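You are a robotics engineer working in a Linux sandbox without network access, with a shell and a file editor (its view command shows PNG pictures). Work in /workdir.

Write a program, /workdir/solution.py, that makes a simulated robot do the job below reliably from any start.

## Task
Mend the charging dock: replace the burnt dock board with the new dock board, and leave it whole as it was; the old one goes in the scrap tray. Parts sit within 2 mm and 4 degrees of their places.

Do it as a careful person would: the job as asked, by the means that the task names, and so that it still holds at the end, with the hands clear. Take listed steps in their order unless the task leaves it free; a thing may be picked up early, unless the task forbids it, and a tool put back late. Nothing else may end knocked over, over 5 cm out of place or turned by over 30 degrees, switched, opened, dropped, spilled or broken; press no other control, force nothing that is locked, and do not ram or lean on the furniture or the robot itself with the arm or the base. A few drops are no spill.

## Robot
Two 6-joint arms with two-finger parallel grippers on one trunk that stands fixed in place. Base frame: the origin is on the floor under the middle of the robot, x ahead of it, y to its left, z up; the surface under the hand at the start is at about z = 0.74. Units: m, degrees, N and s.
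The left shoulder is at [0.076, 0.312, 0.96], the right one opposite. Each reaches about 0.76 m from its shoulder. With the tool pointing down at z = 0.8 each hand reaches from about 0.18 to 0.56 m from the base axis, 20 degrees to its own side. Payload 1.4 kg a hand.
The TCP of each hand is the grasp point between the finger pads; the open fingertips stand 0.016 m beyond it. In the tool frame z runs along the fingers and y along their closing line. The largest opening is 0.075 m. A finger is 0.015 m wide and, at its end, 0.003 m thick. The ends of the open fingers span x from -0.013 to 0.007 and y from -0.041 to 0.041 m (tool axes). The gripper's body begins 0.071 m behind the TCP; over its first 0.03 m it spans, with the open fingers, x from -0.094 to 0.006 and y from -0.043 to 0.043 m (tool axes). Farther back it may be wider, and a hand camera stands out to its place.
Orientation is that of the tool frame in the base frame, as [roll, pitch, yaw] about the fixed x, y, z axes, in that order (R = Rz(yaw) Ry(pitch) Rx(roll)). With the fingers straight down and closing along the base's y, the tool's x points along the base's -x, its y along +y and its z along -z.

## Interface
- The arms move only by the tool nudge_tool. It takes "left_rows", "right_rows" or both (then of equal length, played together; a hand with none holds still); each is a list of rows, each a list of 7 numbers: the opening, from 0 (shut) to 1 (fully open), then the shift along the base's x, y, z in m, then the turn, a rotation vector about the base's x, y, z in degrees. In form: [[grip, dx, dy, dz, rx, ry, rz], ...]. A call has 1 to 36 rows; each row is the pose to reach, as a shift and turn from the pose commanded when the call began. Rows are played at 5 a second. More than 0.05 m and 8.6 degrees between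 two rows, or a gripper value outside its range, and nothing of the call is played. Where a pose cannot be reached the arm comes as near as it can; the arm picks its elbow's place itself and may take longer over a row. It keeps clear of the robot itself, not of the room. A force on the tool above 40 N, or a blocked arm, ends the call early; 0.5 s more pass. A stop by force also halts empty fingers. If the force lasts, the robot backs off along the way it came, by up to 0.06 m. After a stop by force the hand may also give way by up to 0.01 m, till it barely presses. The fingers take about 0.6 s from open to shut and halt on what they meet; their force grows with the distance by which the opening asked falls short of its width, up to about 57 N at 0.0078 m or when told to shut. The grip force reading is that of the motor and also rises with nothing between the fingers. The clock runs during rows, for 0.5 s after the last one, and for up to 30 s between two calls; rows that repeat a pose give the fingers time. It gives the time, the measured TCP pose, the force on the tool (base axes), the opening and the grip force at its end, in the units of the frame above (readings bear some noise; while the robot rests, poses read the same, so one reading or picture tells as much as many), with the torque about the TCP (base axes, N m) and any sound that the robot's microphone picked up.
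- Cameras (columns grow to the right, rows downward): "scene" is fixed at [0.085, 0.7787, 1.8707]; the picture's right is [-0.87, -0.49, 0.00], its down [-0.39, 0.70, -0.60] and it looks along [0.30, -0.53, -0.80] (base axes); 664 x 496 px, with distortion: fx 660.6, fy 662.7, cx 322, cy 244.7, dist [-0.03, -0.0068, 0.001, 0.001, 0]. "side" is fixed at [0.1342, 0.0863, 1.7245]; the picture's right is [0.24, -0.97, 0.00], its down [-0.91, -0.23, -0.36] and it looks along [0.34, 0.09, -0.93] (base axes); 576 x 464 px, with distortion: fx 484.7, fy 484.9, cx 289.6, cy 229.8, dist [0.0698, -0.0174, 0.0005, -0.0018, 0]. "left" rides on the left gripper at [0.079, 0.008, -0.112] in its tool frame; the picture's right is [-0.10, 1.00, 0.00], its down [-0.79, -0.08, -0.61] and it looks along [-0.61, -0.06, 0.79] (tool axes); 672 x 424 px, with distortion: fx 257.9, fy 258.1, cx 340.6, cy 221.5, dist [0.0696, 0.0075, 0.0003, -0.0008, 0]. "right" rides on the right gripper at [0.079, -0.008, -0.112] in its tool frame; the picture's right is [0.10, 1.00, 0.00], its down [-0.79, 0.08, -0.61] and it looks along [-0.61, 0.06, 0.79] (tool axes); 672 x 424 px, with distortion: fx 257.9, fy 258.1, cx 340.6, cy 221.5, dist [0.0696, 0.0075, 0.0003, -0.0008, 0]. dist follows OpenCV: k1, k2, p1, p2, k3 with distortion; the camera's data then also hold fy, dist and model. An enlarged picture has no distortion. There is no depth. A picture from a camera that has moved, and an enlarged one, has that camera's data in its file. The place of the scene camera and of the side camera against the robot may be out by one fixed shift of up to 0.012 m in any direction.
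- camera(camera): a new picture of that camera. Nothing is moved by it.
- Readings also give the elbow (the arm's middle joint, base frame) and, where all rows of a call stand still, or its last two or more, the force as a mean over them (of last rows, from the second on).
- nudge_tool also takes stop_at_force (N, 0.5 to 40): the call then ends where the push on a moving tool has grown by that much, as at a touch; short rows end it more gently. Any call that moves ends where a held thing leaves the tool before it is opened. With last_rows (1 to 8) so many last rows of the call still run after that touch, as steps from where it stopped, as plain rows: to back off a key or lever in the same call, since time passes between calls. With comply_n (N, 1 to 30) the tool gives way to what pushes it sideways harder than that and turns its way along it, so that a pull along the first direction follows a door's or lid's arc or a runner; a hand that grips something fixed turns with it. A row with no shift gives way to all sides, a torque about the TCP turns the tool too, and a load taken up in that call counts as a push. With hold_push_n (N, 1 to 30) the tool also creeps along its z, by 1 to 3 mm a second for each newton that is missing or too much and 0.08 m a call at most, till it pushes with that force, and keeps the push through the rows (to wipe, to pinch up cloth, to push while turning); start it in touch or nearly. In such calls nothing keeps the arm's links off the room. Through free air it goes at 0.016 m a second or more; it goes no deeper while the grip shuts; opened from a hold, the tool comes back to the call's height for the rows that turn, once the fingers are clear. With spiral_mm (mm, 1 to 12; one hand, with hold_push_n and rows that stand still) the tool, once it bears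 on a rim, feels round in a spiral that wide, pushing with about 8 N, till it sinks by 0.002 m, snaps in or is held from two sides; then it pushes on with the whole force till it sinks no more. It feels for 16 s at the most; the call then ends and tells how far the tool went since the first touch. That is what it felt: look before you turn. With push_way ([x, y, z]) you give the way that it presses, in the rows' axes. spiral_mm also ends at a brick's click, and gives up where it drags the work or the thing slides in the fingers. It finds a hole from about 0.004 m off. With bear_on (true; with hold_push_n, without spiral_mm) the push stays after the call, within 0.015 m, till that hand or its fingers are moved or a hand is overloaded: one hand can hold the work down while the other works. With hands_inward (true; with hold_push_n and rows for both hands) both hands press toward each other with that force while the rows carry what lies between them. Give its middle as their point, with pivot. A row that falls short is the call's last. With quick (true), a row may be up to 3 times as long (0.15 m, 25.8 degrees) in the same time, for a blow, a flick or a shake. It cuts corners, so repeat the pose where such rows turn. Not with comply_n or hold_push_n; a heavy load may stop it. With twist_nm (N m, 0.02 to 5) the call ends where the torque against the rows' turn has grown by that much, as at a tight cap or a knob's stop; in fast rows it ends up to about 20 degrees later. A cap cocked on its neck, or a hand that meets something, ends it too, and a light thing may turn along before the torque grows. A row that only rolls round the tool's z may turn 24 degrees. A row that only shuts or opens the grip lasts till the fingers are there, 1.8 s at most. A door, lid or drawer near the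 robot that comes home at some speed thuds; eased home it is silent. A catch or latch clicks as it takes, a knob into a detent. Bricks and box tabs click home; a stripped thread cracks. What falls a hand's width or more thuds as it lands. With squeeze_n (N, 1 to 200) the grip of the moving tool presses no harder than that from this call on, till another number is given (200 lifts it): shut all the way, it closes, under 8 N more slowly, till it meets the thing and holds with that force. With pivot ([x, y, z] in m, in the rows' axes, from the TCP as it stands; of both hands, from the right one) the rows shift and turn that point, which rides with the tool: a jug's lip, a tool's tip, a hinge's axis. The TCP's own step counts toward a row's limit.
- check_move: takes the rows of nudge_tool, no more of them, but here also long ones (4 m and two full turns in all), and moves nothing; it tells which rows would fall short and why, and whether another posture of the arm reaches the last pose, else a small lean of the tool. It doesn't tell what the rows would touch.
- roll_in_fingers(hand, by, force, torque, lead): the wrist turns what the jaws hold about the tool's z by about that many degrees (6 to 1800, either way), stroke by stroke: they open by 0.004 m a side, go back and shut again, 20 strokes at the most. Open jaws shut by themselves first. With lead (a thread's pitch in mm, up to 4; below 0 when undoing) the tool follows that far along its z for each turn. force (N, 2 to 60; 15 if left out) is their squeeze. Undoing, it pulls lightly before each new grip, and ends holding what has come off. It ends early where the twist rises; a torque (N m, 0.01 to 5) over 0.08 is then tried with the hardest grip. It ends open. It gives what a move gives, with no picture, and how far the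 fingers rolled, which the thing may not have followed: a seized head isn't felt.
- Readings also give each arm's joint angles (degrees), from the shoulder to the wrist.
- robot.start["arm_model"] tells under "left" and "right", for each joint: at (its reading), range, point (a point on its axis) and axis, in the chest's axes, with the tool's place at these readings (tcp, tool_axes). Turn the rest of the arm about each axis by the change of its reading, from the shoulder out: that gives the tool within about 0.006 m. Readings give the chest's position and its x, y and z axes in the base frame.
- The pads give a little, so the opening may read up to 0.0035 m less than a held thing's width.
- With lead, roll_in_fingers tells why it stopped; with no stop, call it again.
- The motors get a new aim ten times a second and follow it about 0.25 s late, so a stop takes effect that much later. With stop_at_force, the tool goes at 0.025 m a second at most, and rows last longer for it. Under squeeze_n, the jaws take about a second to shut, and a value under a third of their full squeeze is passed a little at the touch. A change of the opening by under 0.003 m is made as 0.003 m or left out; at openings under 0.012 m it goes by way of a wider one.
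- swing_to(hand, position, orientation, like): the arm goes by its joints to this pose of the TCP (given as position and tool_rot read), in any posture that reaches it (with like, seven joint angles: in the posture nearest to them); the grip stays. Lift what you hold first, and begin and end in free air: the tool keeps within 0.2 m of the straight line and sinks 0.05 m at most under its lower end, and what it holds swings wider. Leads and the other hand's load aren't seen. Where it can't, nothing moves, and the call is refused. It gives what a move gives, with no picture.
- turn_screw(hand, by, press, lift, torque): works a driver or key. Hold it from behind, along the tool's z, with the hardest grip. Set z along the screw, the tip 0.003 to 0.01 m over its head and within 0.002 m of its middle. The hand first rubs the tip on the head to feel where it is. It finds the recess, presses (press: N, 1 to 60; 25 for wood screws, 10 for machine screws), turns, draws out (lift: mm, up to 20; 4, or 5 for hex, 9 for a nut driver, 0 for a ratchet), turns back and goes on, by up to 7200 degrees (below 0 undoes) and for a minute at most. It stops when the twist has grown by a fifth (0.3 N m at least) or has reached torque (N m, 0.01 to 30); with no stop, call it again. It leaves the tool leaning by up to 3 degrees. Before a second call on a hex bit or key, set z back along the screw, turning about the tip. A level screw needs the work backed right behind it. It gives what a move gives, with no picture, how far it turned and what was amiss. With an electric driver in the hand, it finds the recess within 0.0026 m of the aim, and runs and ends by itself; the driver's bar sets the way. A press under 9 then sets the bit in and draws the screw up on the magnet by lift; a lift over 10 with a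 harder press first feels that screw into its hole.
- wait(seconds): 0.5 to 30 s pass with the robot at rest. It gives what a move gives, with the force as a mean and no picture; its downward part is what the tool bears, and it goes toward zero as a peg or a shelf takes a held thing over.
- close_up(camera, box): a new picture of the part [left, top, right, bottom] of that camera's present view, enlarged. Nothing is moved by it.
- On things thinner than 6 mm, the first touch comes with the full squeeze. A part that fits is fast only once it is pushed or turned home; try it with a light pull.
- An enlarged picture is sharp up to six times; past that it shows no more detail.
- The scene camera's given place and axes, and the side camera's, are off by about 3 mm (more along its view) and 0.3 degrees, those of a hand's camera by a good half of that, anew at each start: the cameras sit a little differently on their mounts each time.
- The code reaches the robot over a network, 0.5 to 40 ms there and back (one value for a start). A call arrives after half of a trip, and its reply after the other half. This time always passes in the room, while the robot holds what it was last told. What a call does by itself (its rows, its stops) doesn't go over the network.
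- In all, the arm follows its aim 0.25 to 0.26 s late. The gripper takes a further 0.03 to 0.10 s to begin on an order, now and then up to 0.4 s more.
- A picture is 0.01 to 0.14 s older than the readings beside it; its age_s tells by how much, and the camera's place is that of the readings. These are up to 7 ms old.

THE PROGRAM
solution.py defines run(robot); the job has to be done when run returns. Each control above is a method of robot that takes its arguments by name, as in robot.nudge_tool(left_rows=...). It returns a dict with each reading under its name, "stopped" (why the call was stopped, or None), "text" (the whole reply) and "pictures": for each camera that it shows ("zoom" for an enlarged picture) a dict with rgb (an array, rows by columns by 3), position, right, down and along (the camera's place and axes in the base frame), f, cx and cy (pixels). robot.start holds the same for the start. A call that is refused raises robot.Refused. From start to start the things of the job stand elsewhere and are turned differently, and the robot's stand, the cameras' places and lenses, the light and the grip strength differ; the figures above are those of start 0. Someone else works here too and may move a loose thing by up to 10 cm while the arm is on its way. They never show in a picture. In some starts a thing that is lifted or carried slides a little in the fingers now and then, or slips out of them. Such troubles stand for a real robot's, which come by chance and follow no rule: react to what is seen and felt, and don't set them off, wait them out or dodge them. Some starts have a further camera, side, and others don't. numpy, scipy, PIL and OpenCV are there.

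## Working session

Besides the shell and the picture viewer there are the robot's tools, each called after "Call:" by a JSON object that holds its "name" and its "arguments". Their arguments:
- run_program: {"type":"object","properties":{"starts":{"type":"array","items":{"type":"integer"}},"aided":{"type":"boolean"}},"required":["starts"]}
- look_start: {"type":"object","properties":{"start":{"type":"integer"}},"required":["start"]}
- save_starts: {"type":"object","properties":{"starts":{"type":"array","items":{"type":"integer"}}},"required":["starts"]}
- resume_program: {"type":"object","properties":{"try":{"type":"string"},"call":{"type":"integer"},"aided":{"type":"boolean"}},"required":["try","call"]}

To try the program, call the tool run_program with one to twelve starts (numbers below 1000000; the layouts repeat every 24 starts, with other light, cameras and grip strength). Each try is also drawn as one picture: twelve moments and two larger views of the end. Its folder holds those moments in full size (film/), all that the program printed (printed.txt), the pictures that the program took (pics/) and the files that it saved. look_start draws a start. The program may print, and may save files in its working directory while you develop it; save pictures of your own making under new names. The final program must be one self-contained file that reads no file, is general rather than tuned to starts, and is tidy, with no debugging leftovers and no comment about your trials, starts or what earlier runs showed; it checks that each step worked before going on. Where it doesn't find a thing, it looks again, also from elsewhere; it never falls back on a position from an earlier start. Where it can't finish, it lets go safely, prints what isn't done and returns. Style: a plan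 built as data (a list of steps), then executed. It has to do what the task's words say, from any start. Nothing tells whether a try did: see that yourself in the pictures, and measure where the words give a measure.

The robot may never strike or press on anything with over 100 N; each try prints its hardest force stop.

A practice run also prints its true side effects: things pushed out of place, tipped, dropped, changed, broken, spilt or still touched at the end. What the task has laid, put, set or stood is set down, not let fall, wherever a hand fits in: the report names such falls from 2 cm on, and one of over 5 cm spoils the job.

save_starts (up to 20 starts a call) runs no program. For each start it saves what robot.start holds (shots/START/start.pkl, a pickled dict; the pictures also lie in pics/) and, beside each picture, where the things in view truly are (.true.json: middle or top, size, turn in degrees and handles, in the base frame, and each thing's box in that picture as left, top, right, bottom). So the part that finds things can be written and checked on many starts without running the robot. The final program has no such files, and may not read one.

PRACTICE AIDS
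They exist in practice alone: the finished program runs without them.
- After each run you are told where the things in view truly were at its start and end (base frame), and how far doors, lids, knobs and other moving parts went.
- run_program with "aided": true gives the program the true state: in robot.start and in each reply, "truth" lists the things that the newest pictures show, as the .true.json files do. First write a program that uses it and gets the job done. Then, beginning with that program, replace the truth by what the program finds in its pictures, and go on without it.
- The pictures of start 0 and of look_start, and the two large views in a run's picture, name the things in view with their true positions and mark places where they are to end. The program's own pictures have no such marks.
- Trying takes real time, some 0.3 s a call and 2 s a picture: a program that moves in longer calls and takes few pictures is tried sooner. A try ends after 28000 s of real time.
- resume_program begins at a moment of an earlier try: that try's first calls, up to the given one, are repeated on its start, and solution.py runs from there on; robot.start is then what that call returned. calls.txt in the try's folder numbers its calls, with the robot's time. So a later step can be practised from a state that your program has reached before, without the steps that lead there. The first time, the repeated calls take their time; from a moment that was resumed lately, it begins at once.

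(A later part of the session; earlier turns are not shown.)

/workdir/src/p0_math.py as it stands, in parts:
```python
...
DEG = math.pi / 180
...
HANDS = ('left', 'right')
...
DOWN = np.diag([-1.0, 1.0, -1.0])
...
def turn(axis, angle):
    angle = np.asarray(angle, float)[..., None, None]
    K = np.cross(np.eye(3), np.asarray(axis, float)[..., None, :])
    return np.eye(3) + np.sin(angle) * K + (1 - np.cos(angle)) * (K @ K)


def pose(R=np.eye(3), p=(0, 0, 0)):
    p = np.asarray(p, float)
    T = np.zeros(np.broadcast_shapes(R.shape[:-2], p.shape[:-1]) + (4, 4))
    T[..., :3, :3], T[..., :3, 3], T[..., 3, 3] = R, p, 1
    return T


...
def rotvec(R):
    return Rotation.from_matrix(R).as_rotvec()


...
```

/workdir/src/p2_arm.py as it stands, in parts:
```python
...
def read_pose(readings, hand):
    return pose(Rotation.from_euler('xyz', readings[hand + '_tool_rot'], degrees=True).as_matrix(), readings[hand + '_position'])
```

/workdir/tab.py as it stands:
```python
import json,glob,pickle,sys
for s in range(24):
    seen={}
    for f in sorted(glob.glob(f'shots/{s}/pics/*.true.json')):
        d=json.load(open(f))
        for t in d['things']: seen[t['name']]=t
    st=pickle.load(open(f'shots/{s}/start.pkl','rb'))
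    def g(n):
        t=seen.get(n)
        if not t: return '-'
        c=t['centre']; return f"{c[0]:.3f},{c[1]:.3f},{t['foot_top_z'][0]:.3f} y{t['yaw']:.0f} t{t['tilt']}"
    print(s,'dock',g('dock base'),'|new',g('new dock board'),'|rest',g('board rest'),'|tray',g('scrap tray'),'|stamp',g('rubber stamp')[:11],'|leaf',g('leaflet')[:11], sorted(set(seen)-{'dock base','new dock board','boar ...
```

```bash
cd /workdir && cat shape0.py && cat t7.py && python3 tab.py
```

```text
MM = 0.001

def unit(v):
    return v / np.maximum(np.linalg.norm(v, axis=-1, keepdims=True), 1e-12)

def apply(T, P):
    return P @ T[:3, :3].T + T[:3, 3]

def twist(x):
    return pose(Rot.from_rotvec(x[3:6]).as_matrix(), x[:3])

def untwist(T):
    return np.concatenate([T[:3, 3], Rot.from_matrix(T[:3, :3]).as_rotvec()])


class Shape:
    """A part as convex solids (which hide things) and points on its edges; given in mm."""
    SPACING = 1.5

    def __init__(self):
        self.solids, self.rows = [], []

    def edge(self, a, b, n1, n2, radius=0.0, weight=1.0, crease=1.0, side=0):
        a, b = np.array(a, float), np.array(b, float)
        length = np.linalg.norm(b - a)
        t = (b - a) / length
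        keep = min(radius + 0.7, 0.3 * length)
        n = max(1, round((length - 2 * keep) / self.SPACING))
        for s in keep + (np.arange(n) + 0.5) / n * (length - 2 * keep):
            self.rows.append([*(a + s * t) * MM, *t, *n1, *n2, radius * MM, weight, crease, side])

    def solid(self, lo, hi):
        self.solids.append((np.vstack([np.eye(3), -np.eye(3)]), np.concatenate([hi, np.negative(lo)]) * MM))

    def box(self, x, y, z, radius=0.0, weight=1.0, crease=1.0, foot=0.0, solid=True):
        lim = np.array([x, y, z], float)
        if solid:
            self.solid(lim[:, 0] + 0.3 * radius, lim[:, 1] - 0.3 * radius)
        for i, j, k in ((0, 1, 2), (1, 0, 2), (2, 0, 1)):
            for sj in (0, 1):
                for sk in (0, 1):
                    a, b = np.zeros(3), np.zeros(3)
                    a[i], b[i] = lim[i]
                    a[j] = b[j] = lim[j, sj]
                    a[k] = b[k] = lim[k, sk]
                    w = weight * (foot if k == 2 and sk == 0 else 1.0)
                    if w:
                        self.edge(a, b, np.eye(3)[j] * (2 * sj - 1), np.eye(3)[k] * (2 * sk - 1),
                                  0.0 if k == 2 and sk == 0 else radius, w, crease)

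    def outline(self, corners, normal, weight=1.0):
        for a, b in zip(corners, corners[1:] + corners[:1]):
            self.edge(a, b, normal, normal, weight=weight)

    def ring(self, x, y, z, r, weight=1.0):
        n = max(8, round(2 * math.pi * r / self.SPACING))
        for a in np.arange(n) * 2 * math.pi / n:
            c, s = math.cos(a), math.sin(a)
            self.rows.append([(x + r * c) * MM, (y + r * s) * MM, z * MM, -s, c, 0, 0, 0, 1, 0, 0, 1, 0, weight, 1, 0])

    def post(self, x, y, r, z0, z1, weight=1.0):
        for side in (-1, 1):
            self.edge((x, y, z0), (x, y, z1), (0, 0, 0), (0, 0, 0), r, weight, side=side)

    def done(self):
        self.rows = np.array(self.rows)
        return self

    def edges_from(self, eye):
        """Edge points, their directions and weights as they show from `eye` (in the part's frame)."""
        P, t, A, B = (self.rows[:, i:i + 3] for i in (0, 3, 6, 9))
        radius, weight, crease, side = self.rows[:, 12:].T
        v = unit(eye - P)
        a, b = (A * v).sum(1), (B * v).sum(1)
        across = unit(np.cross(t, v))
        out = np.where(side != 0, side, np.sign((across * (A + B)).sum(1)))[:, None] * across
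        both = (a > 0) & (b > 0)
        P = P + radius[:, None] * (np.where(both[:, None], unit(A + B), out) - A - B)
        weight = weight * np.where(both & (np.abs(A - B).sum(1) > 0), crease, 1.0)
        facing = (np.maximum(a, b) > 0.08) | (side != 0)
        keep = facing & (weight > 0) & (np.abs((t * v).sum(1)) < 0.96)
        lifted = P + 0.35 * MM * np.where(both[:, None], unit(A + B), out)
        keep[keep] = ~blocked(self.solids, lifted[keep], eye)
        return P[keep], t[keep], weight[keep], np.flatnonzero(keep)


def blocked(solids, P, eye, margin=0.0):
    """Which of the lines from the points P to the eye pass through one of the solids."""
    hit = np.zeros(len(P), bool)
    for normals, offsets in solids:
        gap = offsets + margin - P @ normals.T
        rate = (eye - P) @ normals.T
        with np.errstate(divide='ignore', invalid='ignore'):
            s = gap / rate
        enter = np.where(rate < 0, s, 0).max(1)
        leave = np.where(rate > 0, s, 1).min(1)
        hit |= np.maximum(enter, 0) < np.minimum(leave, 1)
    return hit


class Picture:
    def __init__(self, data):
        self.rgb = data['rgb']
        self.h, self.w = self.rgb.shape[:2]
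        self.f = np.array([data['f'], data.get('fy', data['f'])], float)
        self.c = np.array([data['cx'], data['cy']], float)
        self.dist = np.array(data.get('dist', np.zeros(5)), float)
        u, _, vt = np.linalg.svd(np.stack([data['right'], data['down'], data['along']], 1))
        self.given = pose(u @ vt, data['position'])
        self.log = cv2.GaussianBlur(np.log(self.rgb.astype(np.float32) + 15), (0, 0), 0.7)

    def project(self, P):
        x = P[..., :2] / np.maximum(P[..., 2:], 1e-3)
        if self.dist.any():
            k1, k2, p1, p2, k3 = self.dist
            a, b = x[..., 0], x[..., 1]
            r2 = a * a + b * b
            q = np.minimum(r2, 3.0)
            g = 1 + q * (k1 + q * (k2 + q * k3))
            x = np.stack([a * g + 2 * p1 * a * b + p2 * (r2 + 2 * a * a), b * g + p1 * (r2 + 2 * b * b) + 2 * p2 * a * b], -1)
        return x * self.f + self.c

    def inside(self, uv, border=2):
        return ((uv >= border) & (uv <= (self.w - 1 - border, self.h - 1 - border))).all(-1)

    def sample(self, image, uv):
        m = uv.reshape(len(uv), -1, 2).astype(np.float32)
        out = cv2.remap(image, m, None, cv2.INTER_LINEAR, borderMode=cv2.BORDER_REPLICATE)
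        return out.reshape(uv.shape[:-1] + image.shape[2:])


def edge_terms(pic, shape, T, hidden=None):
    """Pixels, normals, Jacobian (pixels along the normal by the part's twist) and weights of the visible edges."""
    P, t, w, index = shape.edges_from(inv(T)[:3, 3])
    Q = apply(T, P)
    uv = pic.project(Q)
    keep = pic.inside(uv, 4) & (Q[:, 2] > 0.02)
    if hidden is not None:
        keep[keep] = ~hidden(Q[keep])
    P, t, w, Q, uv, index = P[keep], t[keep], w[keep], Q[keep], uv[keep], index[keep]
    G = np.stack([(pic.project(Q + 1e-5 * T[:3, i]) - uv) / 1e-5 for i in range(3)], 2)
    along = np.einsum('nij,nj->ni', G, t)
    w = w * np.clip(np.linalg.norm(along, axis=1) * Q[:, 2] / pic.f[0], 0, 1)
    along = unit(along)
    normal = along[:, ::-1] * (1, -1)
    g = np.einsum('ni,nij->nj', normal, G)
    return uv, normal, np.hstack([g, np.cross(P, g)]), w, index


def find_edges(pic, uv, normal, sigma):
    """For each point the offset along its normal of the likeliest step in colour, and that step's strength."""
    reach = int(np.clip(2.5 * sigma.max(), 3, 40)) + 2
    s = np.arange(-reach, reach + 0.1, 0.5)
    along = normal[:, ::-1] * (1, -1)
    grid = uv[:, None, None] + s[:, None, None] * normal[:, None, None] + np.arange(-2, 3)[:, None] * along[:, None, None]
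    profile = pic.sample(pic.log, grid).mean(2)
    step = np.linalg.norm(profile[:, 3:] - profile[:, :-3], axis=2) / 1.5
    s = s[1:-2] + 0.25
    left, mid, right = step[:, :-2], step[:, 1:-1], step[:, 2:]
    s = s[1:-1]
    strength = np.where((mid >= left) & (mid > right), mid ** 2 / (mid ** 2 + 0.05 ** 2), 0)
    best = (strength * (0.7 + np.minimum(mid, 0.3)) * np.exp(-0.5 * (s / sigma[:, None]) ** 2)).argmax(1)
    i = np.arange(len(uv))
    l, m, r = left[i, best], mid[i, best], right[i, best]
    return s[best] + 0.25 * (l - r) / np.minimum(l - 2 * m + r, -1e-6), strength[i, best]


def refine(pic, shape, T, T0, info0, hidden=None, sigmas=(2.0, 1.4, 1.0, 0.7, 0.5, 0.35, 0.3, 0.3)):
    """Fit the part's pose in the camera to the edges, near the prior (T0, info0); sigmas are in mm."""
    scale = pic.f[0] / T[2, 3] * MM
    for sigma in sigmas:
        uv, normal, J, w, _ = edge_terms(pic, shape, T, hidden)
        if len(uv) < 8:
            return T, np.zeros((6, 6)), 0.0, 0.0
        spread = max(sigma * scale, 0.8)
        offset, strength = find_edges(pic, uv, normal, np.full(len(uv), spread))
        noise = (0.1 * scale) ** 2 + 0.25 ** 2
        away, x = untwist(inv(T0) @ T), np.zeros(6)
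        for _ in range(3):
            agree = strength / (1 + ((offset - J @ x) / (0.7 * spread)) ** 2) ** 2
            W = w * agree / (noise * 12)
            H = J.T @ (W[:, None] * J)
            x = np.linalg.solve(H + info0, J.T @ (W * offset) - info0 @ away)
        T = T @ twist(x)
    return T, H, float((w * agree).sum() / w.sum()), float(w.sum())
import pickle,time,glob
for f in sorted(glob.glob('src/p[0-2]*.py')): exec(open(f).read())
np.set_printoptions(precision=3,suppress=True,linewidth=200)
for n in DRAWINGS:
    t=time.time(); s=model(n); print(n,len(s.solids),len(s.edges),len(s.spots),len(s.halo),len(s.cloud),round(time.time()-t,2))
t=time.time(); s=model('base',('burnt board','weight','cover')); print(len(s.solids),len(s.edges),len(s.spots),len(s.halo),len(s.cloud),round(time.time()-t,2))
t=time.time(); e=s.edges_from(np.array([0,-.1,.15])); print(len(e[0]),time.time()-t); t=time.time(); e=s.spots_from(np.array([0,-.1,.15])); print(len(e[0]),(e[1]==0).sum(),time.time()-t)
print(len(hand_cloud('left',30)))
ims=[]
for s in (0,4,102,113):
  st=pickle.load(open(f'shots/{s}/start.pkl','rb')); d=st['pictures']['scene']; im=d['rgb'][:,:,::-1].copy(); C=pose(np.stack([d['right'],d['down'],d['along']],1),d['position'])
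  for h in HANDS:
    a=Arm(st,h); T=read_pose(st,h); q,room=a.solve(T); print(s,h,q/DEG,np.delete(st[h+'_joint angles'],2),room,between(a.forward(q),T)*1000,T[:3,3])
    c,r=a.balls(q); Q=apply(inv(C),c)
    for p,rr in zip(Q,r): cv2.circle(im,(int(p[0]/p[2]*d['f']+d['cx']),int(p[1]/p[2]*d['f']+d['cy'])),int(rr/p[2]*d['f']),(0,0,255),1)
    for p in apply(inv(C)@T,hand_cloud(h,75)): cv2.circle(im,(int(p[0]/p[2]*d['f']+d['cx']),int(p[1]/p[2]*d['f']+d['cy'])),0,(0,255,255),1)
  ims.append(im)
cv2.imwrite('v/a.png',np.vstack([np.hstack(ims[:2]),np.hstack(ims[2:])]))
Q=a.limits[:,0]+np.random.rand(20000,6)*np.diff(a.limits).T; T=a.forward(Q); t=time.time(); q,room=a.solve(T); print(time.time()-t,(np.abs(q-Q).max(1)<.01).mean(),a.limits.T/DEG)
P=np.array([[*pickle.load(open(f,'rb'))[h+'_position']] for f in glob.glob('shots/*/start.pkl') for h in HANDS]); print(P[::2].min(0),P[::2].max(0),P[1::2].min(0),P[1::2].max(0))
0 dock 0.545,0.067,0.740 y-50 t0 |new 0.423,0.079,0.740 y150 t0 |rest 0.505,0.320,0.740 y-86 t0 |tray 0.525,-0.170,0.740 y-93 t0 |stamp 0.325,0.100 |leaf - [] True [-0.0001, 0.0, 0.96]
1 dock 0.527,0.126,0.740 y-134 t0 |new 0.464,0.251,0.740 y50 t0 |rest 0.505,0.370,0.740 y-86 t0 |tray 0.525,-0.120,0.740 y-93 t0 |stamp 0.325,0.150 |leaf - [] True [0.0001, 0.0, 0.9601]
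2 dock 0.480,0.028,0.740 y-97 t0 |new 0.529,0.163,0.740 y31 t0 |rest 0.505,0.270,0.740 y-86 t0 |tray 0.525,-0.220,0.740 y-93 t0 |stamp 0.325,0.050 |leaf 0.727,0.097 [] True [0.0, -0.0001, 0.9601]
3 dock 0.507,0.103,0.740 y-67 t0 |new 0.698,0.303,0.746 y-25 t0 |rest 0.657,0.278,0.740 y-109 t0 |tray 0.656,0.066,0.740 y130 t0 |stamp 0.425,0.100 |leaf - [] True [-0.0002, 0.0002, 0.9599]
4 dock 0.427,0.087,0.740 y-102 t0 |new 0.549,0.156,0.740 y-76 t0 |rest 0.505,0.370,0.740 y-86 t0 |tray 0.525,-0.120,0.740 y-93 t0 |stamp 0.325,0.150 |leaf - [] True [-0.0001, 0.0002, 0.9601]
5 dock 0.568,0.129,0.740 y-114 t0 |new 0.520,0.420,0.740 y-95 t9 |rest 0.546,0.348,0.740 y-111 t0 |tray 0.525,-0.170,0.740 y-93 t0 |stamp 0.325,0.100 |leaf - [] True [0.0001, -0.0001, 0.9601]
6 dock 0.518,0.109,0.740 y-119 t0 |new 0.634,0.346,0.740 y30 t0 |rest 0.555,0.320,0.740 y-86 t0 |tray 0.575,-0.170,0.740 y-93 t0 |stamp 0.375,0.100 |leaf - [] True [-0.0001, 0.0001, 0.96]
7 dock 0.536,0.180,0.740 y-55 t0 |new 0.693,0.332,0.740 y83 t8 |rest 0.655,0.273,0.740 y-96 t0 |tray 0.575,-0.170,0.740 y-93 t0 |stamp 0.375,0.100 |leaf - [] True [0.0, 0.0002, 0.9601]
8 dock 0.520,0.031,0.740 y-97 t0 |new 0.584,0.204,0.740 y-175 t0 |rest 0.555,0.320,0.740 y-86 t0 |tray 0.575,-0.170,0.740 y-93 t0 |stamp 0.375,0.100 |leaf - [] True [0.0001, -0.0002, 0.9598]
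9 dock 0.567,0.190,0.740 y-80 t0 |new 0.502,0.389,0.740 y150 t13 |rest 0.491,0.337,0.740 y-114 t0 |tray 0.525,-0.120,0.740 y-93 t0 |stamp 0.325,0.150 |leaf 0.725,0.169 [] True [0.0, 0.0001, 0.96]
10 dock 0.443,0.128,0.740 y-93 t0 |new 0.601,0.258,0.740 y16 t0 |rest 0.505,0.320,0.740 y-86 t0 |tray 0.525,-0.170,0.740 y-93 t0 |stamp 0.325,0.100 |leaf - [] True [0.0, -0.0001, 0.9601]
11 dock 0.431,0.141,0.740 y-69 t0 |new 0.564,0.145,0.740 y123 t0 |rest 0.505,0.270,0.740 y-86 t0 |tray 0.525,-0.220,0.740 y-93 t0 |stamp 0.325,0.050 |leaf - [] True [-0.0001, 0.0, 0.9599]
12 dock 0.440,-0.001,0.740 y-72 t0 |new 0.597,0.339,0.740 y130 t6 |rest 0.530,0.315,0.740 y-101 t0 |tray 0.525,-0.220,0.740 y-93 t0 |stamp 0.325,0.050 |leaf 0.726,-0.08 [] True [-0.0001, 0.0001, 0.9602]
13 dock 0.441,0.189,0.740 y-84 t0 |new 0.494,0.071,0.740 y-127 t0 |rest 0.505,0.370,0.740 y-86 t0 |tray 0.525,-0.120,0.740 y-93 t0 |stamp 0.325,0.150 |leaf - [] True [0.0002, -0.0, 0.9601]
14 dock 0.489,-0.047,0.740 y-91 t0 |new 0.557,0.166,0.740 y66 t0 |rest 0.505,0.270,0.740 y-86 t0 |tray 0.525,-0.220,0.740 y-93 t0 |stamp 0.325,0.050 |leaf - [] True [0.0001, -0.0001, 0.96]
15 dock 0.467,0.058,0.740 y-88 t0 |new 0.501,0.261,0.740 y173 t6 |rest 0.563,0.203,0.740 y-92 t0 |tray 0.525,-0.220,0.740 y-93 t0 |stamp 0.325,0.050 |leaf - [] True [0.0, 0.0001, 0.9599]
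16 dock 0.439,0.038,0.740 y-103 t0 |new 0.578,0.104,0.740 y17 t0 |rest 0.505,0.220,0.740 y-86 t0 |tray 0.525,-0.270,0.740 y-93 t0 |stamp 0.325,0.000 |leaf - [] True [-0.0001, -0.0001, 0.96]
17 dock 0.424,0.064,0.740 y-100 t0 |new 0.345,0.330,0.740 y59 t10 |rest 0.382,0.291,0.740 y-124 t0 |tray 0.525,-0.170,0.740 y-93 t0 |stamp 0.325,0.100 |leaf 0.730,0.015 [] True [-0.0001, -0.0001, 0.9601]
18 dock 0.478,0.030,0.740 y-64 t0 |new 0.632,0.266,0.740 y105 t0 |rest 0.555,0.320,0.740 y-86 t0 |tray 0.575,-0.170,0.740 y-93 t0 |stamp 0.375,0.100 |leaf - [] True [0.0002, 0.0, 0.9599]
19 dock 0.455,0.043,0.740 y-80 t0 |new 0.478,0.274,0.740 y68 t6 |rest 0.440,0.228,0.740 y-50 t0 |tray 0.525,-0.270,0.740 y-93 t0 |stamp 0.325,0.000 |leaf - [] True [-0.0002, -0.0002, 0.9601]
20 dock 0.443,0.237,0.740 y-114 t0 |new 0.496,0.068,0.740 y-20 t0 |rest 0.505,0.370,0.740 y-86 t0 |tray 0.525,-0.120,0.740 y-93 t0 |stamp 0.325,0.150 |leaf - [] True [-0.0001, 0.0001, 0.96]
21 dock 0.493,-0.085,0.740 y-74 t0 |new 0.488,0.132,0.740 y85 t0 |rest 0.555,0.170,0.740 y-86 t0 |tray 0.575,-0.320,0.740 y-93 t0 |stamp 0.375,-0.05 |leaf - [] True [-0.0, -0.0, 0.9601]
22 dock 0.481,0.092,0.740 y-132 t0 |new 0.574,-0.036,0.740 y-157 t0 |rest 0.555,0.270,0.740 y-86 t0 |tray 0.575,-0.220,0.740 y-93 t0 |stamp 0.375,0.050 |leaf - [] True [0.0, 0.0, 0.9602]
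23 dock 0.493,0.144,0.740 y-102 t0 |new 0.483,0.391,0.740 y42 t8 |rest 0.520,0.354,0.740 y-115 t0 |tray 0.575,-0.170,0.740 y-93 t0 |stamp 0.375,0.100 |leaf - [] True [0.0, -0.0001, 0.96]
```

View /workdir/start0/pics/000_scene.png

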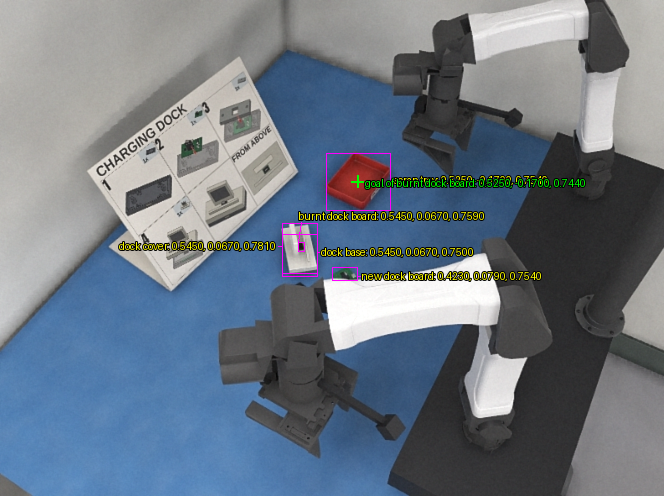

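```bash
cd /workdir && cat exp_lib3.py && cat exp6.py && cat exp7.py && ls runs runs/*/ | head -80
```

```text
def resume(robot):
    st=pickle.load(open('/workdir/shots/11/start.pkl','rb')); now=robot.nudge_tool(left_rows=[[0,0,0,0,0,0,0]]) if 0 else robot.wait(seconds=.5)
    class Rb:
        start=st
        def __getattr__(s,n): return getattr(robot,n)
    x=Y(Rb()); x.r=now; x.sync(); return x
PE=[-1.2, -3.4, 1.5]; RE=[1.0, -3.1, 0.6]
def run(robot):
    x = Y(robot); d = tr(robot)['dock cover']; h = 'left'; k='right'
    D = flat(*d['centre'][:2], 0.74, d['yaw']); C = D
    G = rot('z', 90) @ DOWN; sh = dock_shape(); mid=D[:3,3]+(0,0,.03)
    R=rot('z',-105+180)@rot('y',-40)@rot('z',105)@DOWN
    tips=np.array([(a,b,16) for a in (-3,6) for b in (-2.5,2.5)])*MM
    c=tips@R.T; c=c[c[:,2]<c[:,2].min()+.0015].mean(0); H=lambda *o: D@pose(R,np.array([0,-.0025,.033])-c+o)
    x.go(k, pose(DOWN,(.25,-.3,1.0)), 0)
    x.go(h, D @ pose(G, (0, 0.01, 0.13)), 1, again=1)
    x.fix(h, sh, C)
    x.go(h, D @ pose(G, (0, 0.011, 0.095)), 1, again=1)
    x.fix(h, sh, C, 6, x.zoom(h, mid, .17), .3)
    x.go(h, D @ pose(G, (0, 0.08, 0.19)), 1)
    x.go(k, H(.05,-.05,.10), 0)
    x.go(k, H(0,-.03,.04), 0, again=1)
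    x.fix(k, sh, C, 100)
    x.go(k, H(0,-.015,.02), 0, again=1)
    x.fix(k, sh, C, 10, x.zoom(k, mid, .2), .3)
    x.go(k, H(0,-.006,.007), 0, again=1,step=.01)
    x.go(h, D @ pose(G, (0, 0.011, 0.12)), 1)
    x.go(h, D @ pose(G, (0, 0.011, 0.062)), 1, again=2, step=.01)
    x.setgrip(h, 0)
    x.fix(k, sh, C, 20, x.zoom(k, mid, .2), .5)
    x.go(k, H(0,0,.003), 0, step=.01, again=2)
    x.fix(k, sh, C, 6, x.zoom(k, mid, .17), .3)
    x.go(k, H(0,0,-.004), 0, step=.003)
    x.fix(k, sh, C, 3, x.zoom(k, mid, .17), .3)
    x.setgrip(k,0); x.sync()
    Rk,Rh=read_pose(x.r,k)[:3,:3],read_pose(x.r,h)[:3,:3]; z0=x.r['left_position'][2]
    for F in range(0,28,2):
        x.push({k:(Rk,None,(0,0,-F-2)),h:(Rh,None,(0,0,F))},n=2)
        if F%8==0: x.fix(k, sh, C, 1, x.zoom(k, mid, .17), .3)
        if x.r['left_position'][2]-z0>.004+F*.0002 or x.r['stopped']: break
    x.zoom(k, mid, .17); x.zoom('scene', mid, .2)
    x.save()
def resume(robot):
    st=pickle.load(open('/workdir/shots/11/start.pkl','rb')); now=robot.nudge_tool(left_rows=[[0,0,0,0,0,0,0]]) if 0 else robot.wait(seconds=.5)
    class Rb:
        start=st
        def __getattr__(s,n): return getattr(robot,n)
    x=Y(Rb()); x.r=now; x.sync(); return x
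def run(robot):
    x=resume(robot); h,k='left','right'; x.grip={h:0,k:0}
    x.pe[h]=np.array(PE)*MM; x.Re[h]=from_rotvec(RE); x.pe[k]=np.array([-14.2,7.8,0])*MM; x.Re[k]=from_rotvec([4,-1.9,0])
    D=flat(.432,.142,.74,-69); G = rot('z', 90) @ DOWN; mid=D[:3,3]+(0,0,.015)
    Rk,Rh=read_pose(x.r,k)[:3,:3],read_pose(x.r,h)[:3,:3]
    x.push({k:(Rk,None,(0,0,-1)),h:(Rh,None,(0,0,1))},n=3)
    x.zoom(k,mid+(0,0,.015),.2)
    x.go(k,x.true(k)@flat(0,0,-.05,0))
    x.pic(k)
    x.go(k,pose(DOWN,(.25,-.3,1.0)))
    x.go(h,D@pose(G,(0,.011,.10)),again=1,step=.01)
    x.zoom(h,mid+(0,0,.02),.2); x.zoom('scene',mid,.2)
    P=flat(.39,.29,.73,-75)
    x.go(h,P@flat(0,0,.045,0)@pose(G,(0,.011,.062)))
    x.go(h,P@flat(0,0,.004,0)@pose(G,(0,.011,.062)),again=1,step=.01)
    x.go(h,P@flat(0,0,-.004,0)@pose(G,(0,.011,.062)),step=.004)
    x.setgrip(h,1)
    x.go(h,P@pose(G,(0,.011,.12)))
    x.zoom('scene',mid,.15); x.zoom('side',mid,.15)
    for t,p in ((0,(0,0,.09)),(0,(0,0,.05)),(0,(0,.03,.05))):
        x.go(h,D@pose(G,p)); x.zoom(h,mid,.16)
    x.go(h,D@pose(rot('z',-60)@G,(0,0,.06))); x.zoom(h,mid,.16)
    x.go(h,D@pose(rot('z',60)@G,(0,0,.06))); x.zoom(h,mid,.16)
    x.save()
PE=[-1.2, -3.4, 1.5]; RE=[1.0, -3.1, 0.6]
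runs:
003_start0
004_start13
005_start13
006_start13
007_start13
008_start11
009_start11
010_start11
011_start11
012_start11
013_start11

runs/003_start0/:
calls.txt
film
film.png
pics
printed.txt
solution.py

runs/004_start13/:
calls.txt
film
film.png
pics
printed.txt
solution.py

runs/005_start13/:
calls.txt
film
film.png
log.pkl
pics
printed.txt
solution.py

runs/006_start13/:
calls.txt
film
film.png
log.pkl
pics
printed.txt
solution.py

runs/007_start13/:
calls.txt
film
film.png
log.pkl
pics
printed.txt
solution.py

runs/008_start11/:
calls.txt
film
film.png
log.pkl
pics
printed.txt
solution.py

runs/009_start11/:
calls.txt
film
film.png
log.pkl
pics
printed.txt
solution.py

runs/010_start11/:
calls.txt
film
film.png
log.pkl
pics
```

```bash
cd /workdir && cat exp_lib.py exp_lib2.py && cat exp8.py && tail -60 runs/010_start11/printed.txt
```

```text
import time, pickle
np.set_printoptions(precision=1, suppress=True, linewidth=200)
class X:
    def __init__(s, robot):
        s.robot = robot; s.r = robot.start; s.Re = {h: np.eye(3) for h in ('left', 'right')}; s.pe = {h: np.zeros(3) for h in s.Re}; s.grip = {h: s.r[h+'_grip_width']/0.075 for h in s.Re}
        s.log = []
    def true(s, h):
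        c = read_pose(s.r, h); return pose(s.Re[h] @ c[:3, :3], c[:3, 3] + s.pe[h])
    def go(s, h, T, grip=None, step=0.03, again=0, **kw):
        if grip is not None: s.grip[h] = grip
        for i in range(1 + again):
            cur = read_pose(s.r, h); Tr = pose(s.Re[h].T @ T[:3, :3], T[:3, 3] - s.pe[h])
            d = Tr[:3, 3] - cur[:3, 3]; w = rotvec(Tr[:3, :3] @ cur[:3, :3].T)
            n = int(max(1, math.ceil(np.linalg.norm(d) / step), math.ceil(np.linalg.norm(w) / 7)))
            rows = [[min(1,s.grip[h]), *(d * k / n), *(w * k / n)] for k in range(1, n + 1)]
            s.r = r = s.robot.nudge_tool(**{h + '_rows': [[float(x) for x in q] for q in rows]}, **kw)
            now = read_pose(r, h)
            print('go', h, n, 'err', (now[:3, 3] - Tr[:3, 3]) * 1000, rotvec(now[:3, :3] @ Tr[:3, :3].T), 'F', r[h + '_wrist_force'], r[h+'_grip_width'], r[h+'_grasp_force'], r['stopped'], [l for l in r['text'].split('\n') if not l.startswith(('left_', 'right_', 'chest', 'clock','left joints','right joints'))])
    def setgrip(s, h, g, **kw):
        s.grip[h] = g
        s.r = r = s.robot.nudge_tool(**{h + '_rows': [[g, 0, 0, 0, 0, 0, 0]] * 2}, **kw)
        print('grip', r[h+'_grip_width'], r[h+'_grasp_force'], r[h + '_wrist_force'], r['stopped'])
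    def pic(s, cam, box=None):
        r = s.robot.close_up(camera=cam, box=[float(b) for b in box]) if box is not None else s.robot.camera(camera=cam)
        p = list(r['pictures'].values())[0]
        s.log.append(dict(cam=cam, pic=p, r={k: v for k, v in s.r.items() if k not in ('pictures', 'text')}, truth=r.get('truth')))
        return Picture(p)
    def zoom(s, cam, P, size):
        if cam in ('left', 'right'):
            base = Picture(s.robot.start['pictures'][cam])
            C = s.true(cam) @ s.mount(cam)
        else:
            base = Picture(s.robot.start['pictures'][cam]); C = base.given
        q = apply(inv(C), np.array(P, float)); u = base.project(q); r = size / 2 * base.f[0] / q[2]
        return s.pic(cam, [max(0,u[0] - r), max(0,u[1] - r * .63), min(base.w,u[0] + r), min(base.h,u[1] + r * .63)])
    def mount(s, h):
        return inv(read_pose(s.robot.start, h)) @ Picture(s.robot.start['pictures'][h]).given
    def fix(s, h, shape, D, n=40, pic=None, sd=1):
        pic = pic or s.pic(h)
        rng = np.random.default_rng(0); best = None
        tool = s.true(h); M = inv(read_pose(s.r, h)) @ pic.given
        T0 = inv(tool @ M) @ D; S=[hull(p) for p in hand_pieces(s.r[h+'_grip_width'],h)[:7]]; hid=lambda Q: blocked(S,apply(M,Q),M[:3,3],.002)
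        for i in range(n):
            T = inv(tool @ twist(rng.normal(size=6) * [.005, .005, .003, .05, .05, .05] * (i > 0)*sd) @ M) @ D
            out = refine(pic, shape, T, T0, np.diag(1 / np.array([.02] * 3 + [.1] * 3) ** 2), hid, sigmas=(6, 4, 3, 2, 1.4, 1, .7, .5, .4, .3)[(i%3)*2:])
            if best is None or out[2] > best[2]: best = out
        t = D @ inv(best[0]) @ inv(M); c = read_pose(s.r, h)
        s.Re[h] = t[:3, :3] @ c[:3, :3].T; s.pe[h] = t[:3, 3] - c[:3, 3]
        print('fix q', round(best[2], 2), 'pe', s.pe[h] * 1000, 'Re', rotvec(s.Re[h]),'tips',apply(inv(D)@t,np.array([(7,0,16),(-4,0,16)])*MM).ravel()*1000)
    def save(s):
        pickle.dump(s.log, open('log.pkl', 'wb'))
def tr(robot):
    return {t['name']: t for t in robot.start['truth']}
Kq=np.array([80,80,80,10,10,10.])
class Y(X):
    def __init__(s, robot):
        X.__init__(s, robot); s.arm={h:Arm(robot.start,h) for h in s.Re}; s.sync()
    def q(s,h): return s.arm[h].solve(read_pose(s.r,h))[0]
    def est(s,h):
        q=s.q(h); return q-s.arm[h].jacobian(q).T@np.r_[s.r[h+'_wrist_force'],s.r[h+'_ft_torque']]/Kq
    def sync(s):
        s.qc={h:s.est(h) for h in s.Re}
    def push(s, want, n=3, hold=2, **kw):
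        rows={}
        for h,(R,p,f) in want.items():
            a=s.arm[h]; cur=read_pose(s.r,h); q=a.solve(pose(R,cur[:3,3] if p is None else p))[0]
            new=q+a.jacobian(q)[:3].T@np.array(f,float)/Kq; T0=a.forward(s.qc[h]); out=[]
            for k in list(range(1,n+1))+[n]*hold:
                T=a.forward(s.qc[h]+(new-s.qc[h])*k/n)
                out.append([float(v) for v in (s.grip[h],*(T[:3,3]-T0[:3,3]),*rotvec(T[:3,:3]@T0[:3,:3].T))])
            rows[h+'_rows']=out; s.qc[h]=new
        s.r=r=s.robot.nudge_tool(**rows,**kw)
        print('push',r['stopped'],[l for l in r['text'].split('\n') if not l.startswith(('left', 'right', 'chest', 'clock')) or 'short' in l])
        for h,(R,p,f) in want.items():
            c=read_pose(r,h); print('   ',h,f,'F',r[h+'_wrist_force'],'p',c[:3,3]*1000,'rot',rotvec(c[:3,:3]@R.T),'w',r[h+'_grip_width'],'dq',np.degrees(s.est(h)-s.qc[h]))
def run(robot):
    x=resume(robot); h,k='left','right'; x.grip={h:1,k:0}
    x.pe[h]=np.array(PE)*MM; x.Re[h]=from_rotvec(RE)
    D=flat(.432,.142,.74,-69); G = rot('z', 90) @ DOWN; mid=D[:3,3]+(0,0,.015); sh=weight_shape()
    W=rot('z',90)@G; W=rot('z',0)@DOWN
    W=DOWN
    x.go(h,D@pose(W,(0,0,.06)),.75,again=1); x.fix(h,sh,D,20,x.zoom(h,mid,.2),.3)
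    x.go(h,D@pose(W,(0,0,.04)),again=1,step=.01); x.fix(h,sh,D,6,x.zoom(h,mid,.2),.2)
    x.go(h,D@pose(W,(0,0,.029)),again=2,step=.01); x.fix(h,sh,D,3,x.zoom(h,mid,.2),.2)
    x.setgrip(h,0); x.fix(h,sh,D,3,x.zoom(h,mid,.2),.2)
    x.go(h,D@pose(W,(0,0,.045)),step=.005); x.zoom(h,mid,.2)
    x.go(h,D@pose(W,(0,0,.065)),step=.01); x.zoom(h,mid,.2); x.zoom('scene',mid,.2)
    P=flat(.315,.17,.729,-60)
    x.go(h,P@pose(W,(0,0,.076))); x.go(h,P@pose(W,(0,0,.034)),again=1,step=.01); x.zoom(h,P[:3,3],.2); x.go(h,P@pose(W,(0,0,.026)),step=.004)
    x.setgrip(h,.8); x.go(h,P@pose(W,(0,0,.12))); x.zoom(h,P[:3,3],.2)
    x.zoom('scene',mid,.15); x.zoom('side',mid,.15)
    for a,p in ((0,(0,0,.06)),(0,(0,.04,.06)),(60,(0,0,.06)),(-90,(0,0,.06))):
        x.go(h,D@pose(rot('z',a)@G,p),1); x.zoom(h,mid,.15)
    x.go(h,D@pose(G,(0,-.004,.07)),.5,again=1); x.go(h,D@pose(G,(0,-.004,.028)),again=2,step=.01); x.zoom(h,mid,.15)
    x.setgrip(h,0,squeeze_n=20); x.zoom(h,mid,.15)
    x.go(h,D@pose(G,(0,-.004,.045)),step=.005); x.zoom(h,mid,.15)
    x.go(h,D@pose(G,(0,.03,.07))); x.zoom(h,mid,.15)
    P=flat(.45,.03,.736,-90)
    x.go(h,P@pose(G,(0,0,.07))); x.go(h,P@pose(G,(0,0,.032)),step=.01,again=1); x.go(h,P@pose(G,(0,0,.025)),step=.004)
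    x.setgrip(h,1); x.go(h,P@pose(G,(0,0,.08))); x.zoom(h,P[:3,3],.12)
    for a,p in ((0,(0,0,.05)),(0,(0,.05,.06)),(60,(0,0,.05)),(-90,(0,0,.05))):
        x.go(h,D@pose(rot('z',a)@G,p),1); x.zoom(h,mid,.15)
    x.zoom(h,apply(D,np.array([-.028,0,.005])),.07)
    N=flat(.564,.145,.74,123)
    for a in (0,80,-80):
        x.go(h,pose(rot('y',-20)@rot('z',a)@DOWN,(.545,.145,.80))); x.zoom(h,N[:3,3]+(0,0,.01),.09)
    x.go(h,pose(DOWN,(.25,.45,1.0)))
    for c in ('scene','side'):
        x.pic(c)
        for p in (mid,N[:3,3],(.315,.17,.74),(.39,.294,.76),(.505,.27,.74),(.525,-.22,.75),(.325,.05,.78)): x.zoom(c,p,.2)
    x.save()
go right 7 err [ 1.4  0.3 -1.6] [-0.5 -0.1 -0.1] F [0.5, -0.2, 0.1] 0.0 40.8 None []
go left 7 err [-2.4 -0.2  2.7] [-0.1 -0.  -0.2] F [-2.7, 0.7, -0.7] 0.0751 0.1 None []
go left 1 err [ 0.5  0.1 -0.6] [-0.   0.1 -0.1] F [0.1, 0.1, 0.0] 0.0751 0.0 None []
fix q 0.76 pe [-0.7 -2.5  1.6] Re [ 0.9 -2.9  0.8] tips [  2.3   2.8 114.7   2.1  13.8 115.2]
go left 2 err [ 0.9 -1.8  2.1] [ 0.4 -0.4  0.4] F [-1.5, 1.3, 0.4] 0.0751 0.2 None []
go left 1 err [ 0.9  0.7 -1.1] [ 0.   0.1 -0.1] F [0.2, 0.2, 1.1] 0.0751 0.0 None []
fix q 0.8 pe [-1.2 -3.4  1.5] Re [ 1.  -3.1  0.6] tips [ 0.2  4.3 77.8  0.3 15.3 77.8]
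go left 4 err [-18.3  -6.1 -28.8] [-0.2 -0.2 -0.2] F [-2.2, -0.4, -0.6] 0.0751 0.0 None ['left hand out of reach, approached as far as the arm can: row 3 (row 3: joint 4 at its end (1 is at the shoulder); short by 0.006 m and 0.0 degrees)']
go right 17 err [-3.1 -2.2  1.2] [-0.7  1.1 -0. ] F [-0.9, -1.3, 0.3] 0.0 40.6 None []
go right 3 err [ 1.7 -0.3 -1.2] [ 0.1 -0.1  0.1] F [-0.3, -2.7, 0.1] 0.0 40.3 None []
go right 1 err [1.5 1.9 0.3] [ 0.5 -0.3  0.2] F [1.2, 1.6, -0.7] 0.0 40.7 None []
fix q 0.56 pe [-14.1   1.6  -0.1] Re [ 4.6 -1.5  0.4] tips [ -3.4 -40.6  75.6 -14.3 -40.   74.6]
go right 2 err [-2.4  2.3  3.9] [ 0.4 -0.2 -0.4] F [-1.4, -3.2, 0.8] 0.0 40.9 None []
go right 1 err [-0.2  0.  -0.9] [-0.4 -0.1  0.2] F [-0.5, -1.8, 0.5] 0.0 40.8 None []
fix q 0.62 pe [-16.9   5.9  -0.4] Re [ 4.2 -1.9  0.3] tips [  0.4 -17.1  54.5 -10.4 -16.4  52.5]
go right 2 err [ 1.2 -2.5  2.6] [-0.3  0.1 -0.1] F [-0.1, 0.1, 0.2] 0.0 40.5 None []
go right 1 err [-0.7  0.9 -1.9] [-0.3  0.1  0.1] F [-1.7, -3.7, -0.2] 0.0 40.9 None []
go left 3 err [-2.6  2.  -5. ] [0.3 0.8 0. ] F [-2.2, 1.1, -0.1] 0.0751 0.1 None []
go left 6 err [ 0.9 -0.7  6.4] [-0.3 -0.7  0.1] F [0.1, -0.4, -0.1] 0.0751 0.0 None []
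go left 1 err [-0.1  0.6 -0.8] [-0.1 -0.1  0.1] F [0.1, -0.5, 0.9] 0.0751 0.0 None []
go left 1 err [-1.4 -0.3 -0.8] [0.1 0.  0. ] F [-2.8, 1.1, 0.5] 0.0751 0.0 None []
grip 0.0551 53.0 [0.1, 1.6, 0.7] None
fix q 0.66 pe [-15.1   7.7  -0.4] Re [ 4.2 -1.9  0.2] tips [ 4.  -3.9 40.8 -6.9 -3.2 39. ]
go right 1 err [-2.1  0.6  0.1] [-0.1  0.  -0.1] F [-0.1, -2.7, 0.5] 0.0 40.2 None []
go right 1 err [ 1.9 -1.  -3.3] [ 0.4 -0.1 -0.3] F [1.0, 1.9, -0.1] 0.0 41.1 None []
go right 1 err [-0.4 -1.9 -3.8] [-0.4  0.3  0.3] F [-1.2, -0.9, -0.1] 0.0 40.7 None []
fix q 0.67 pe [-14.5   6.9  -0.7] Re [ 3.9 -1.9 -0. ] tips [ 7.9 -1.7 34.4 -2.9 -1.1 32.5]
go right 2 err [1.1 0.7 7.1] [ 0.1 -0.1  0. ] F [-0.2, 0.7, -0.5] 0.0 41.0 None []
fix q 0.68 pe [-14.1   7.   -0.4] Re [ 3.9 -1.8 -0. ] tips [ 5.   0.8 38.8 -5.8  1.5 37. ]
grip 0.0 40.6 [-0.8, -0.6, 0.0] None
push None []
    right (0, 0, -2) F [2.4, 1.2, 2.4] p [433.7 133.  785.3] rot [-0.5  0.5  0.1] w 0.0 dq [ 0.4  0.6  1.1  2.3 -0.9  0.8]
    left (0, 0, 0) F [-0.9, 1.5, 1.2] p [441.6 147.4 799.4] rot [ 0.   0.2 -0.1] w 0.0551 dq [ 0.3  0.6 -0.1  0.4 -0.3 -0.1]
fix q 0.68 pe [-14.5   7.2   0.1] Re [ 3.9 -2.  -0. ] tips [ 6.1 -1.8 34.3 -4.7 -1.2 32.4]
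push None []
    right (0, 0, -4) F [2.5, 1.4, 3.0] p [433.9 133.  783.8] rot [-0.3 -0.4 -0. ] w 0.0 dq [0.5 0.3 0.1 2.1 0.7 0.5]
    left (0, 0, 2) F [-0.8, 0.5, -0.8] p [441.3 147.5 799.7] rot [-0.   0.3 -0. ] w 0.0551 dq [ 0.1  0.7 -0.2  1.   0.2 -0.2]
push None []
    right (0, 0, -6) F [0.7, -1.0, 6.2] p [433.8 133.1 782.8] rot [-0.3 -0.5 -0.1] w 0.0 dq [ 0.6  0.4 -0.2 -0.4 -0.6  0. ]
    left (0, 0, 4) F [0.5, 1.1, -2.7] p [441.3 147.4 800.1] rot [-0.   0.4 -0.2] w 0.0551 dq [ 0.4  1.  -0.3  2.6 -0.5 -0.3]
push None []
    right (0, 0, -8) F [1.2, 0.4, 8.0] p [433.7 132.8 782.4] rot [-0.5 -0.5 -0. ] w 0.0 dq [ 0.4  0.4 -0.   1.3  0.1  0. ]
    left (0, 0, 6) F [0.5, -1.1, -5.1] p [441.2 147.6 800.2] rot [-0.1  0.3 -0.1] w 0.0551 dq [-0.3  0.6  0.   1.7  0.6 -0.3]
push None []
    right (0, 0, -10) F [1.6, -0.1, 11.3] p [433.1 132.5 782.2] rot [-0.5 -0.5 -0. ] w 0.0 dq [ 0.7  0.8  0.3  1.4 -1.3  0.2]
    left (0, 0, 8) F [2.2, 0.5, -6.5] p [441.2 147.7 800.4] rot [-0.2  0.2 -0.1] w 0.0551 dq [ 0.3  0.7  0.4  2.1 -1.2 -0.2]
fix q 0.66 pe [-14.2   7.8   2.4] Re [ 4.4 -2.3  0. ] tips [ 5.9 -1.9 33.7 -4.9 -1.2 31.9]
push None ['heard: pop']
    right (0, 0, -12) F [-1.0, 0.3, 11.5] p [433.8 132.9 781.3] rot [-0.1 -0.6 -0.1] w 0.0 dq [-0.3  0.2 -0.3 -0.2  1.2 -0.6]
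    left (0, 0, 10) F [0.7, -0.1, -7.3] p [440.7 148.2 807.6] rot [-0.4  0.1 -0.2] w 0.0551 dq [-0.1  0.1  0.3  1.8 -0.3 -0.3]
```

View /workdir/runs/010_start11/film.png

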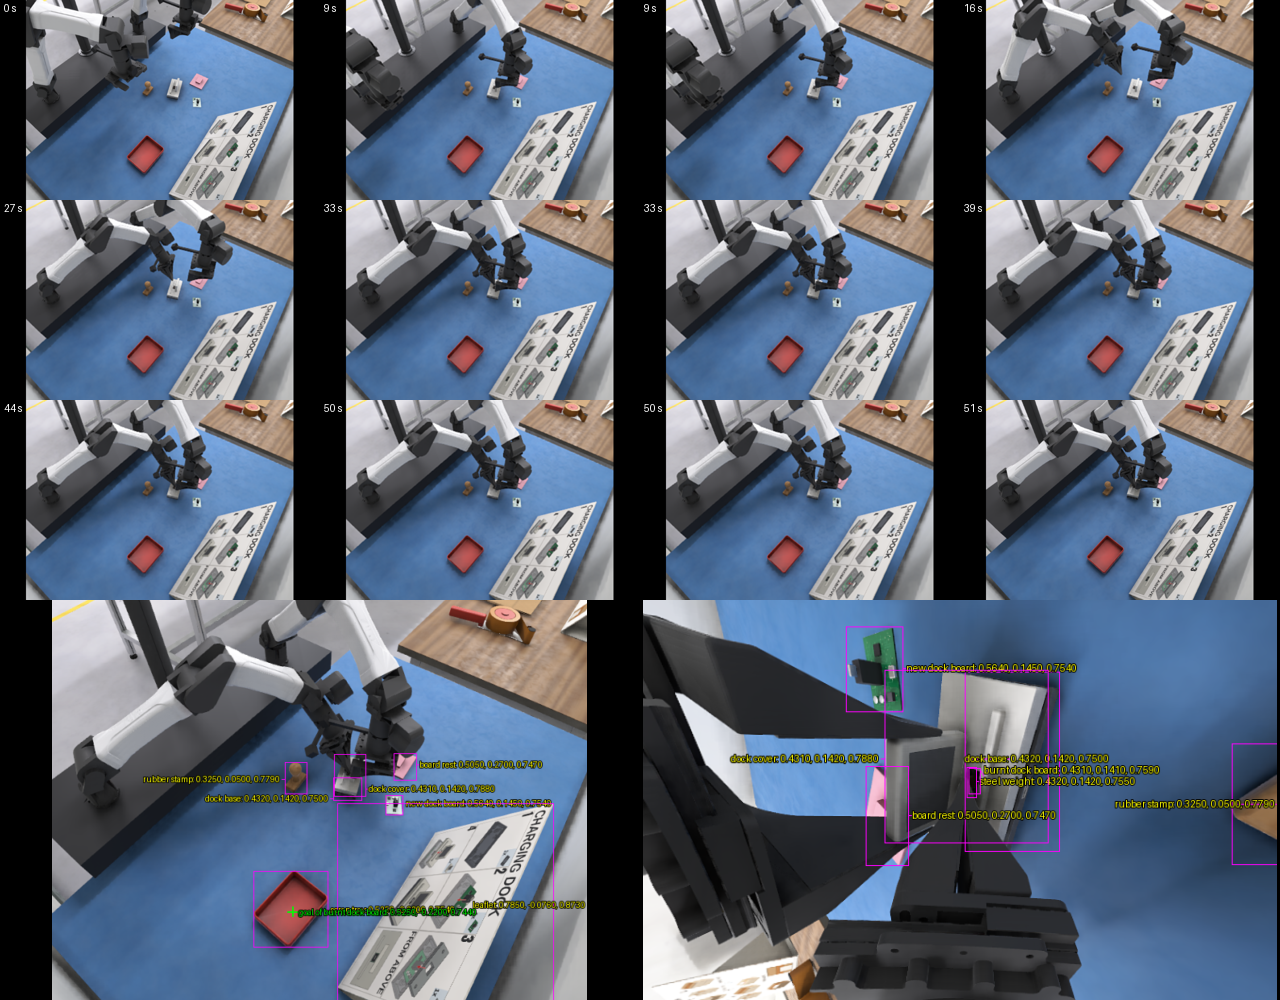

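```bash
cd /workdir && cat > exp9.py <<'EOF'

import pickle
def run(robot):
    rng=np.random.default_rng(1); r=robot.start; log=[]
    goal={'left':pose(turn(Z,.3)@DOWN,(.42,.2,.86)),'right':pose(turn(Y,-.3)@turn(Z,-.2)@DOWN,(.36,-.2,.86))}
    rows={}
    for h in HANDS:
        T=read_pose(r,h); d=goal[h][:3,3]-T[:3,3]; w=rotvec(goal[h][:3,:3]@T[:3,:3].T)/DEG
        rows[h+'_rows']=[[1.,*map(float,d*k/14),*map(float,w*k/14)] for k in range(1,15)]
    r=robot.nudge_tool(**rows); log.append((rows,{k:v for k,v in r.items() if k!='pictures'}))
    off={h:np.zeros(6) for h in HANDS}
    for i in range(170):
        rows={}; n=1 if i<90 else 3
        for h in HANDS:
            s=rng.choice([.4,1,2.5])
            x=rng.normal(size=6)*([.002]*3+[.6]*3)*s-.15*off[h]
            if i%10==9: x*=0
            off[h]+=x
            rows[h+'_rows']=[[1.,*map(float,x)]]*n
        r=robot.nudge_tool(**rows); log.append((rows,{k:v for k,v in r.items() if k!='pictures'}))
    print(r['text'])
    pickle.dump(log,open('log.pkl','wb'))
EOF
cat src/p0_math.py src/p2_arm.py exp9.py > solution.py
```

```text
(no output)
```

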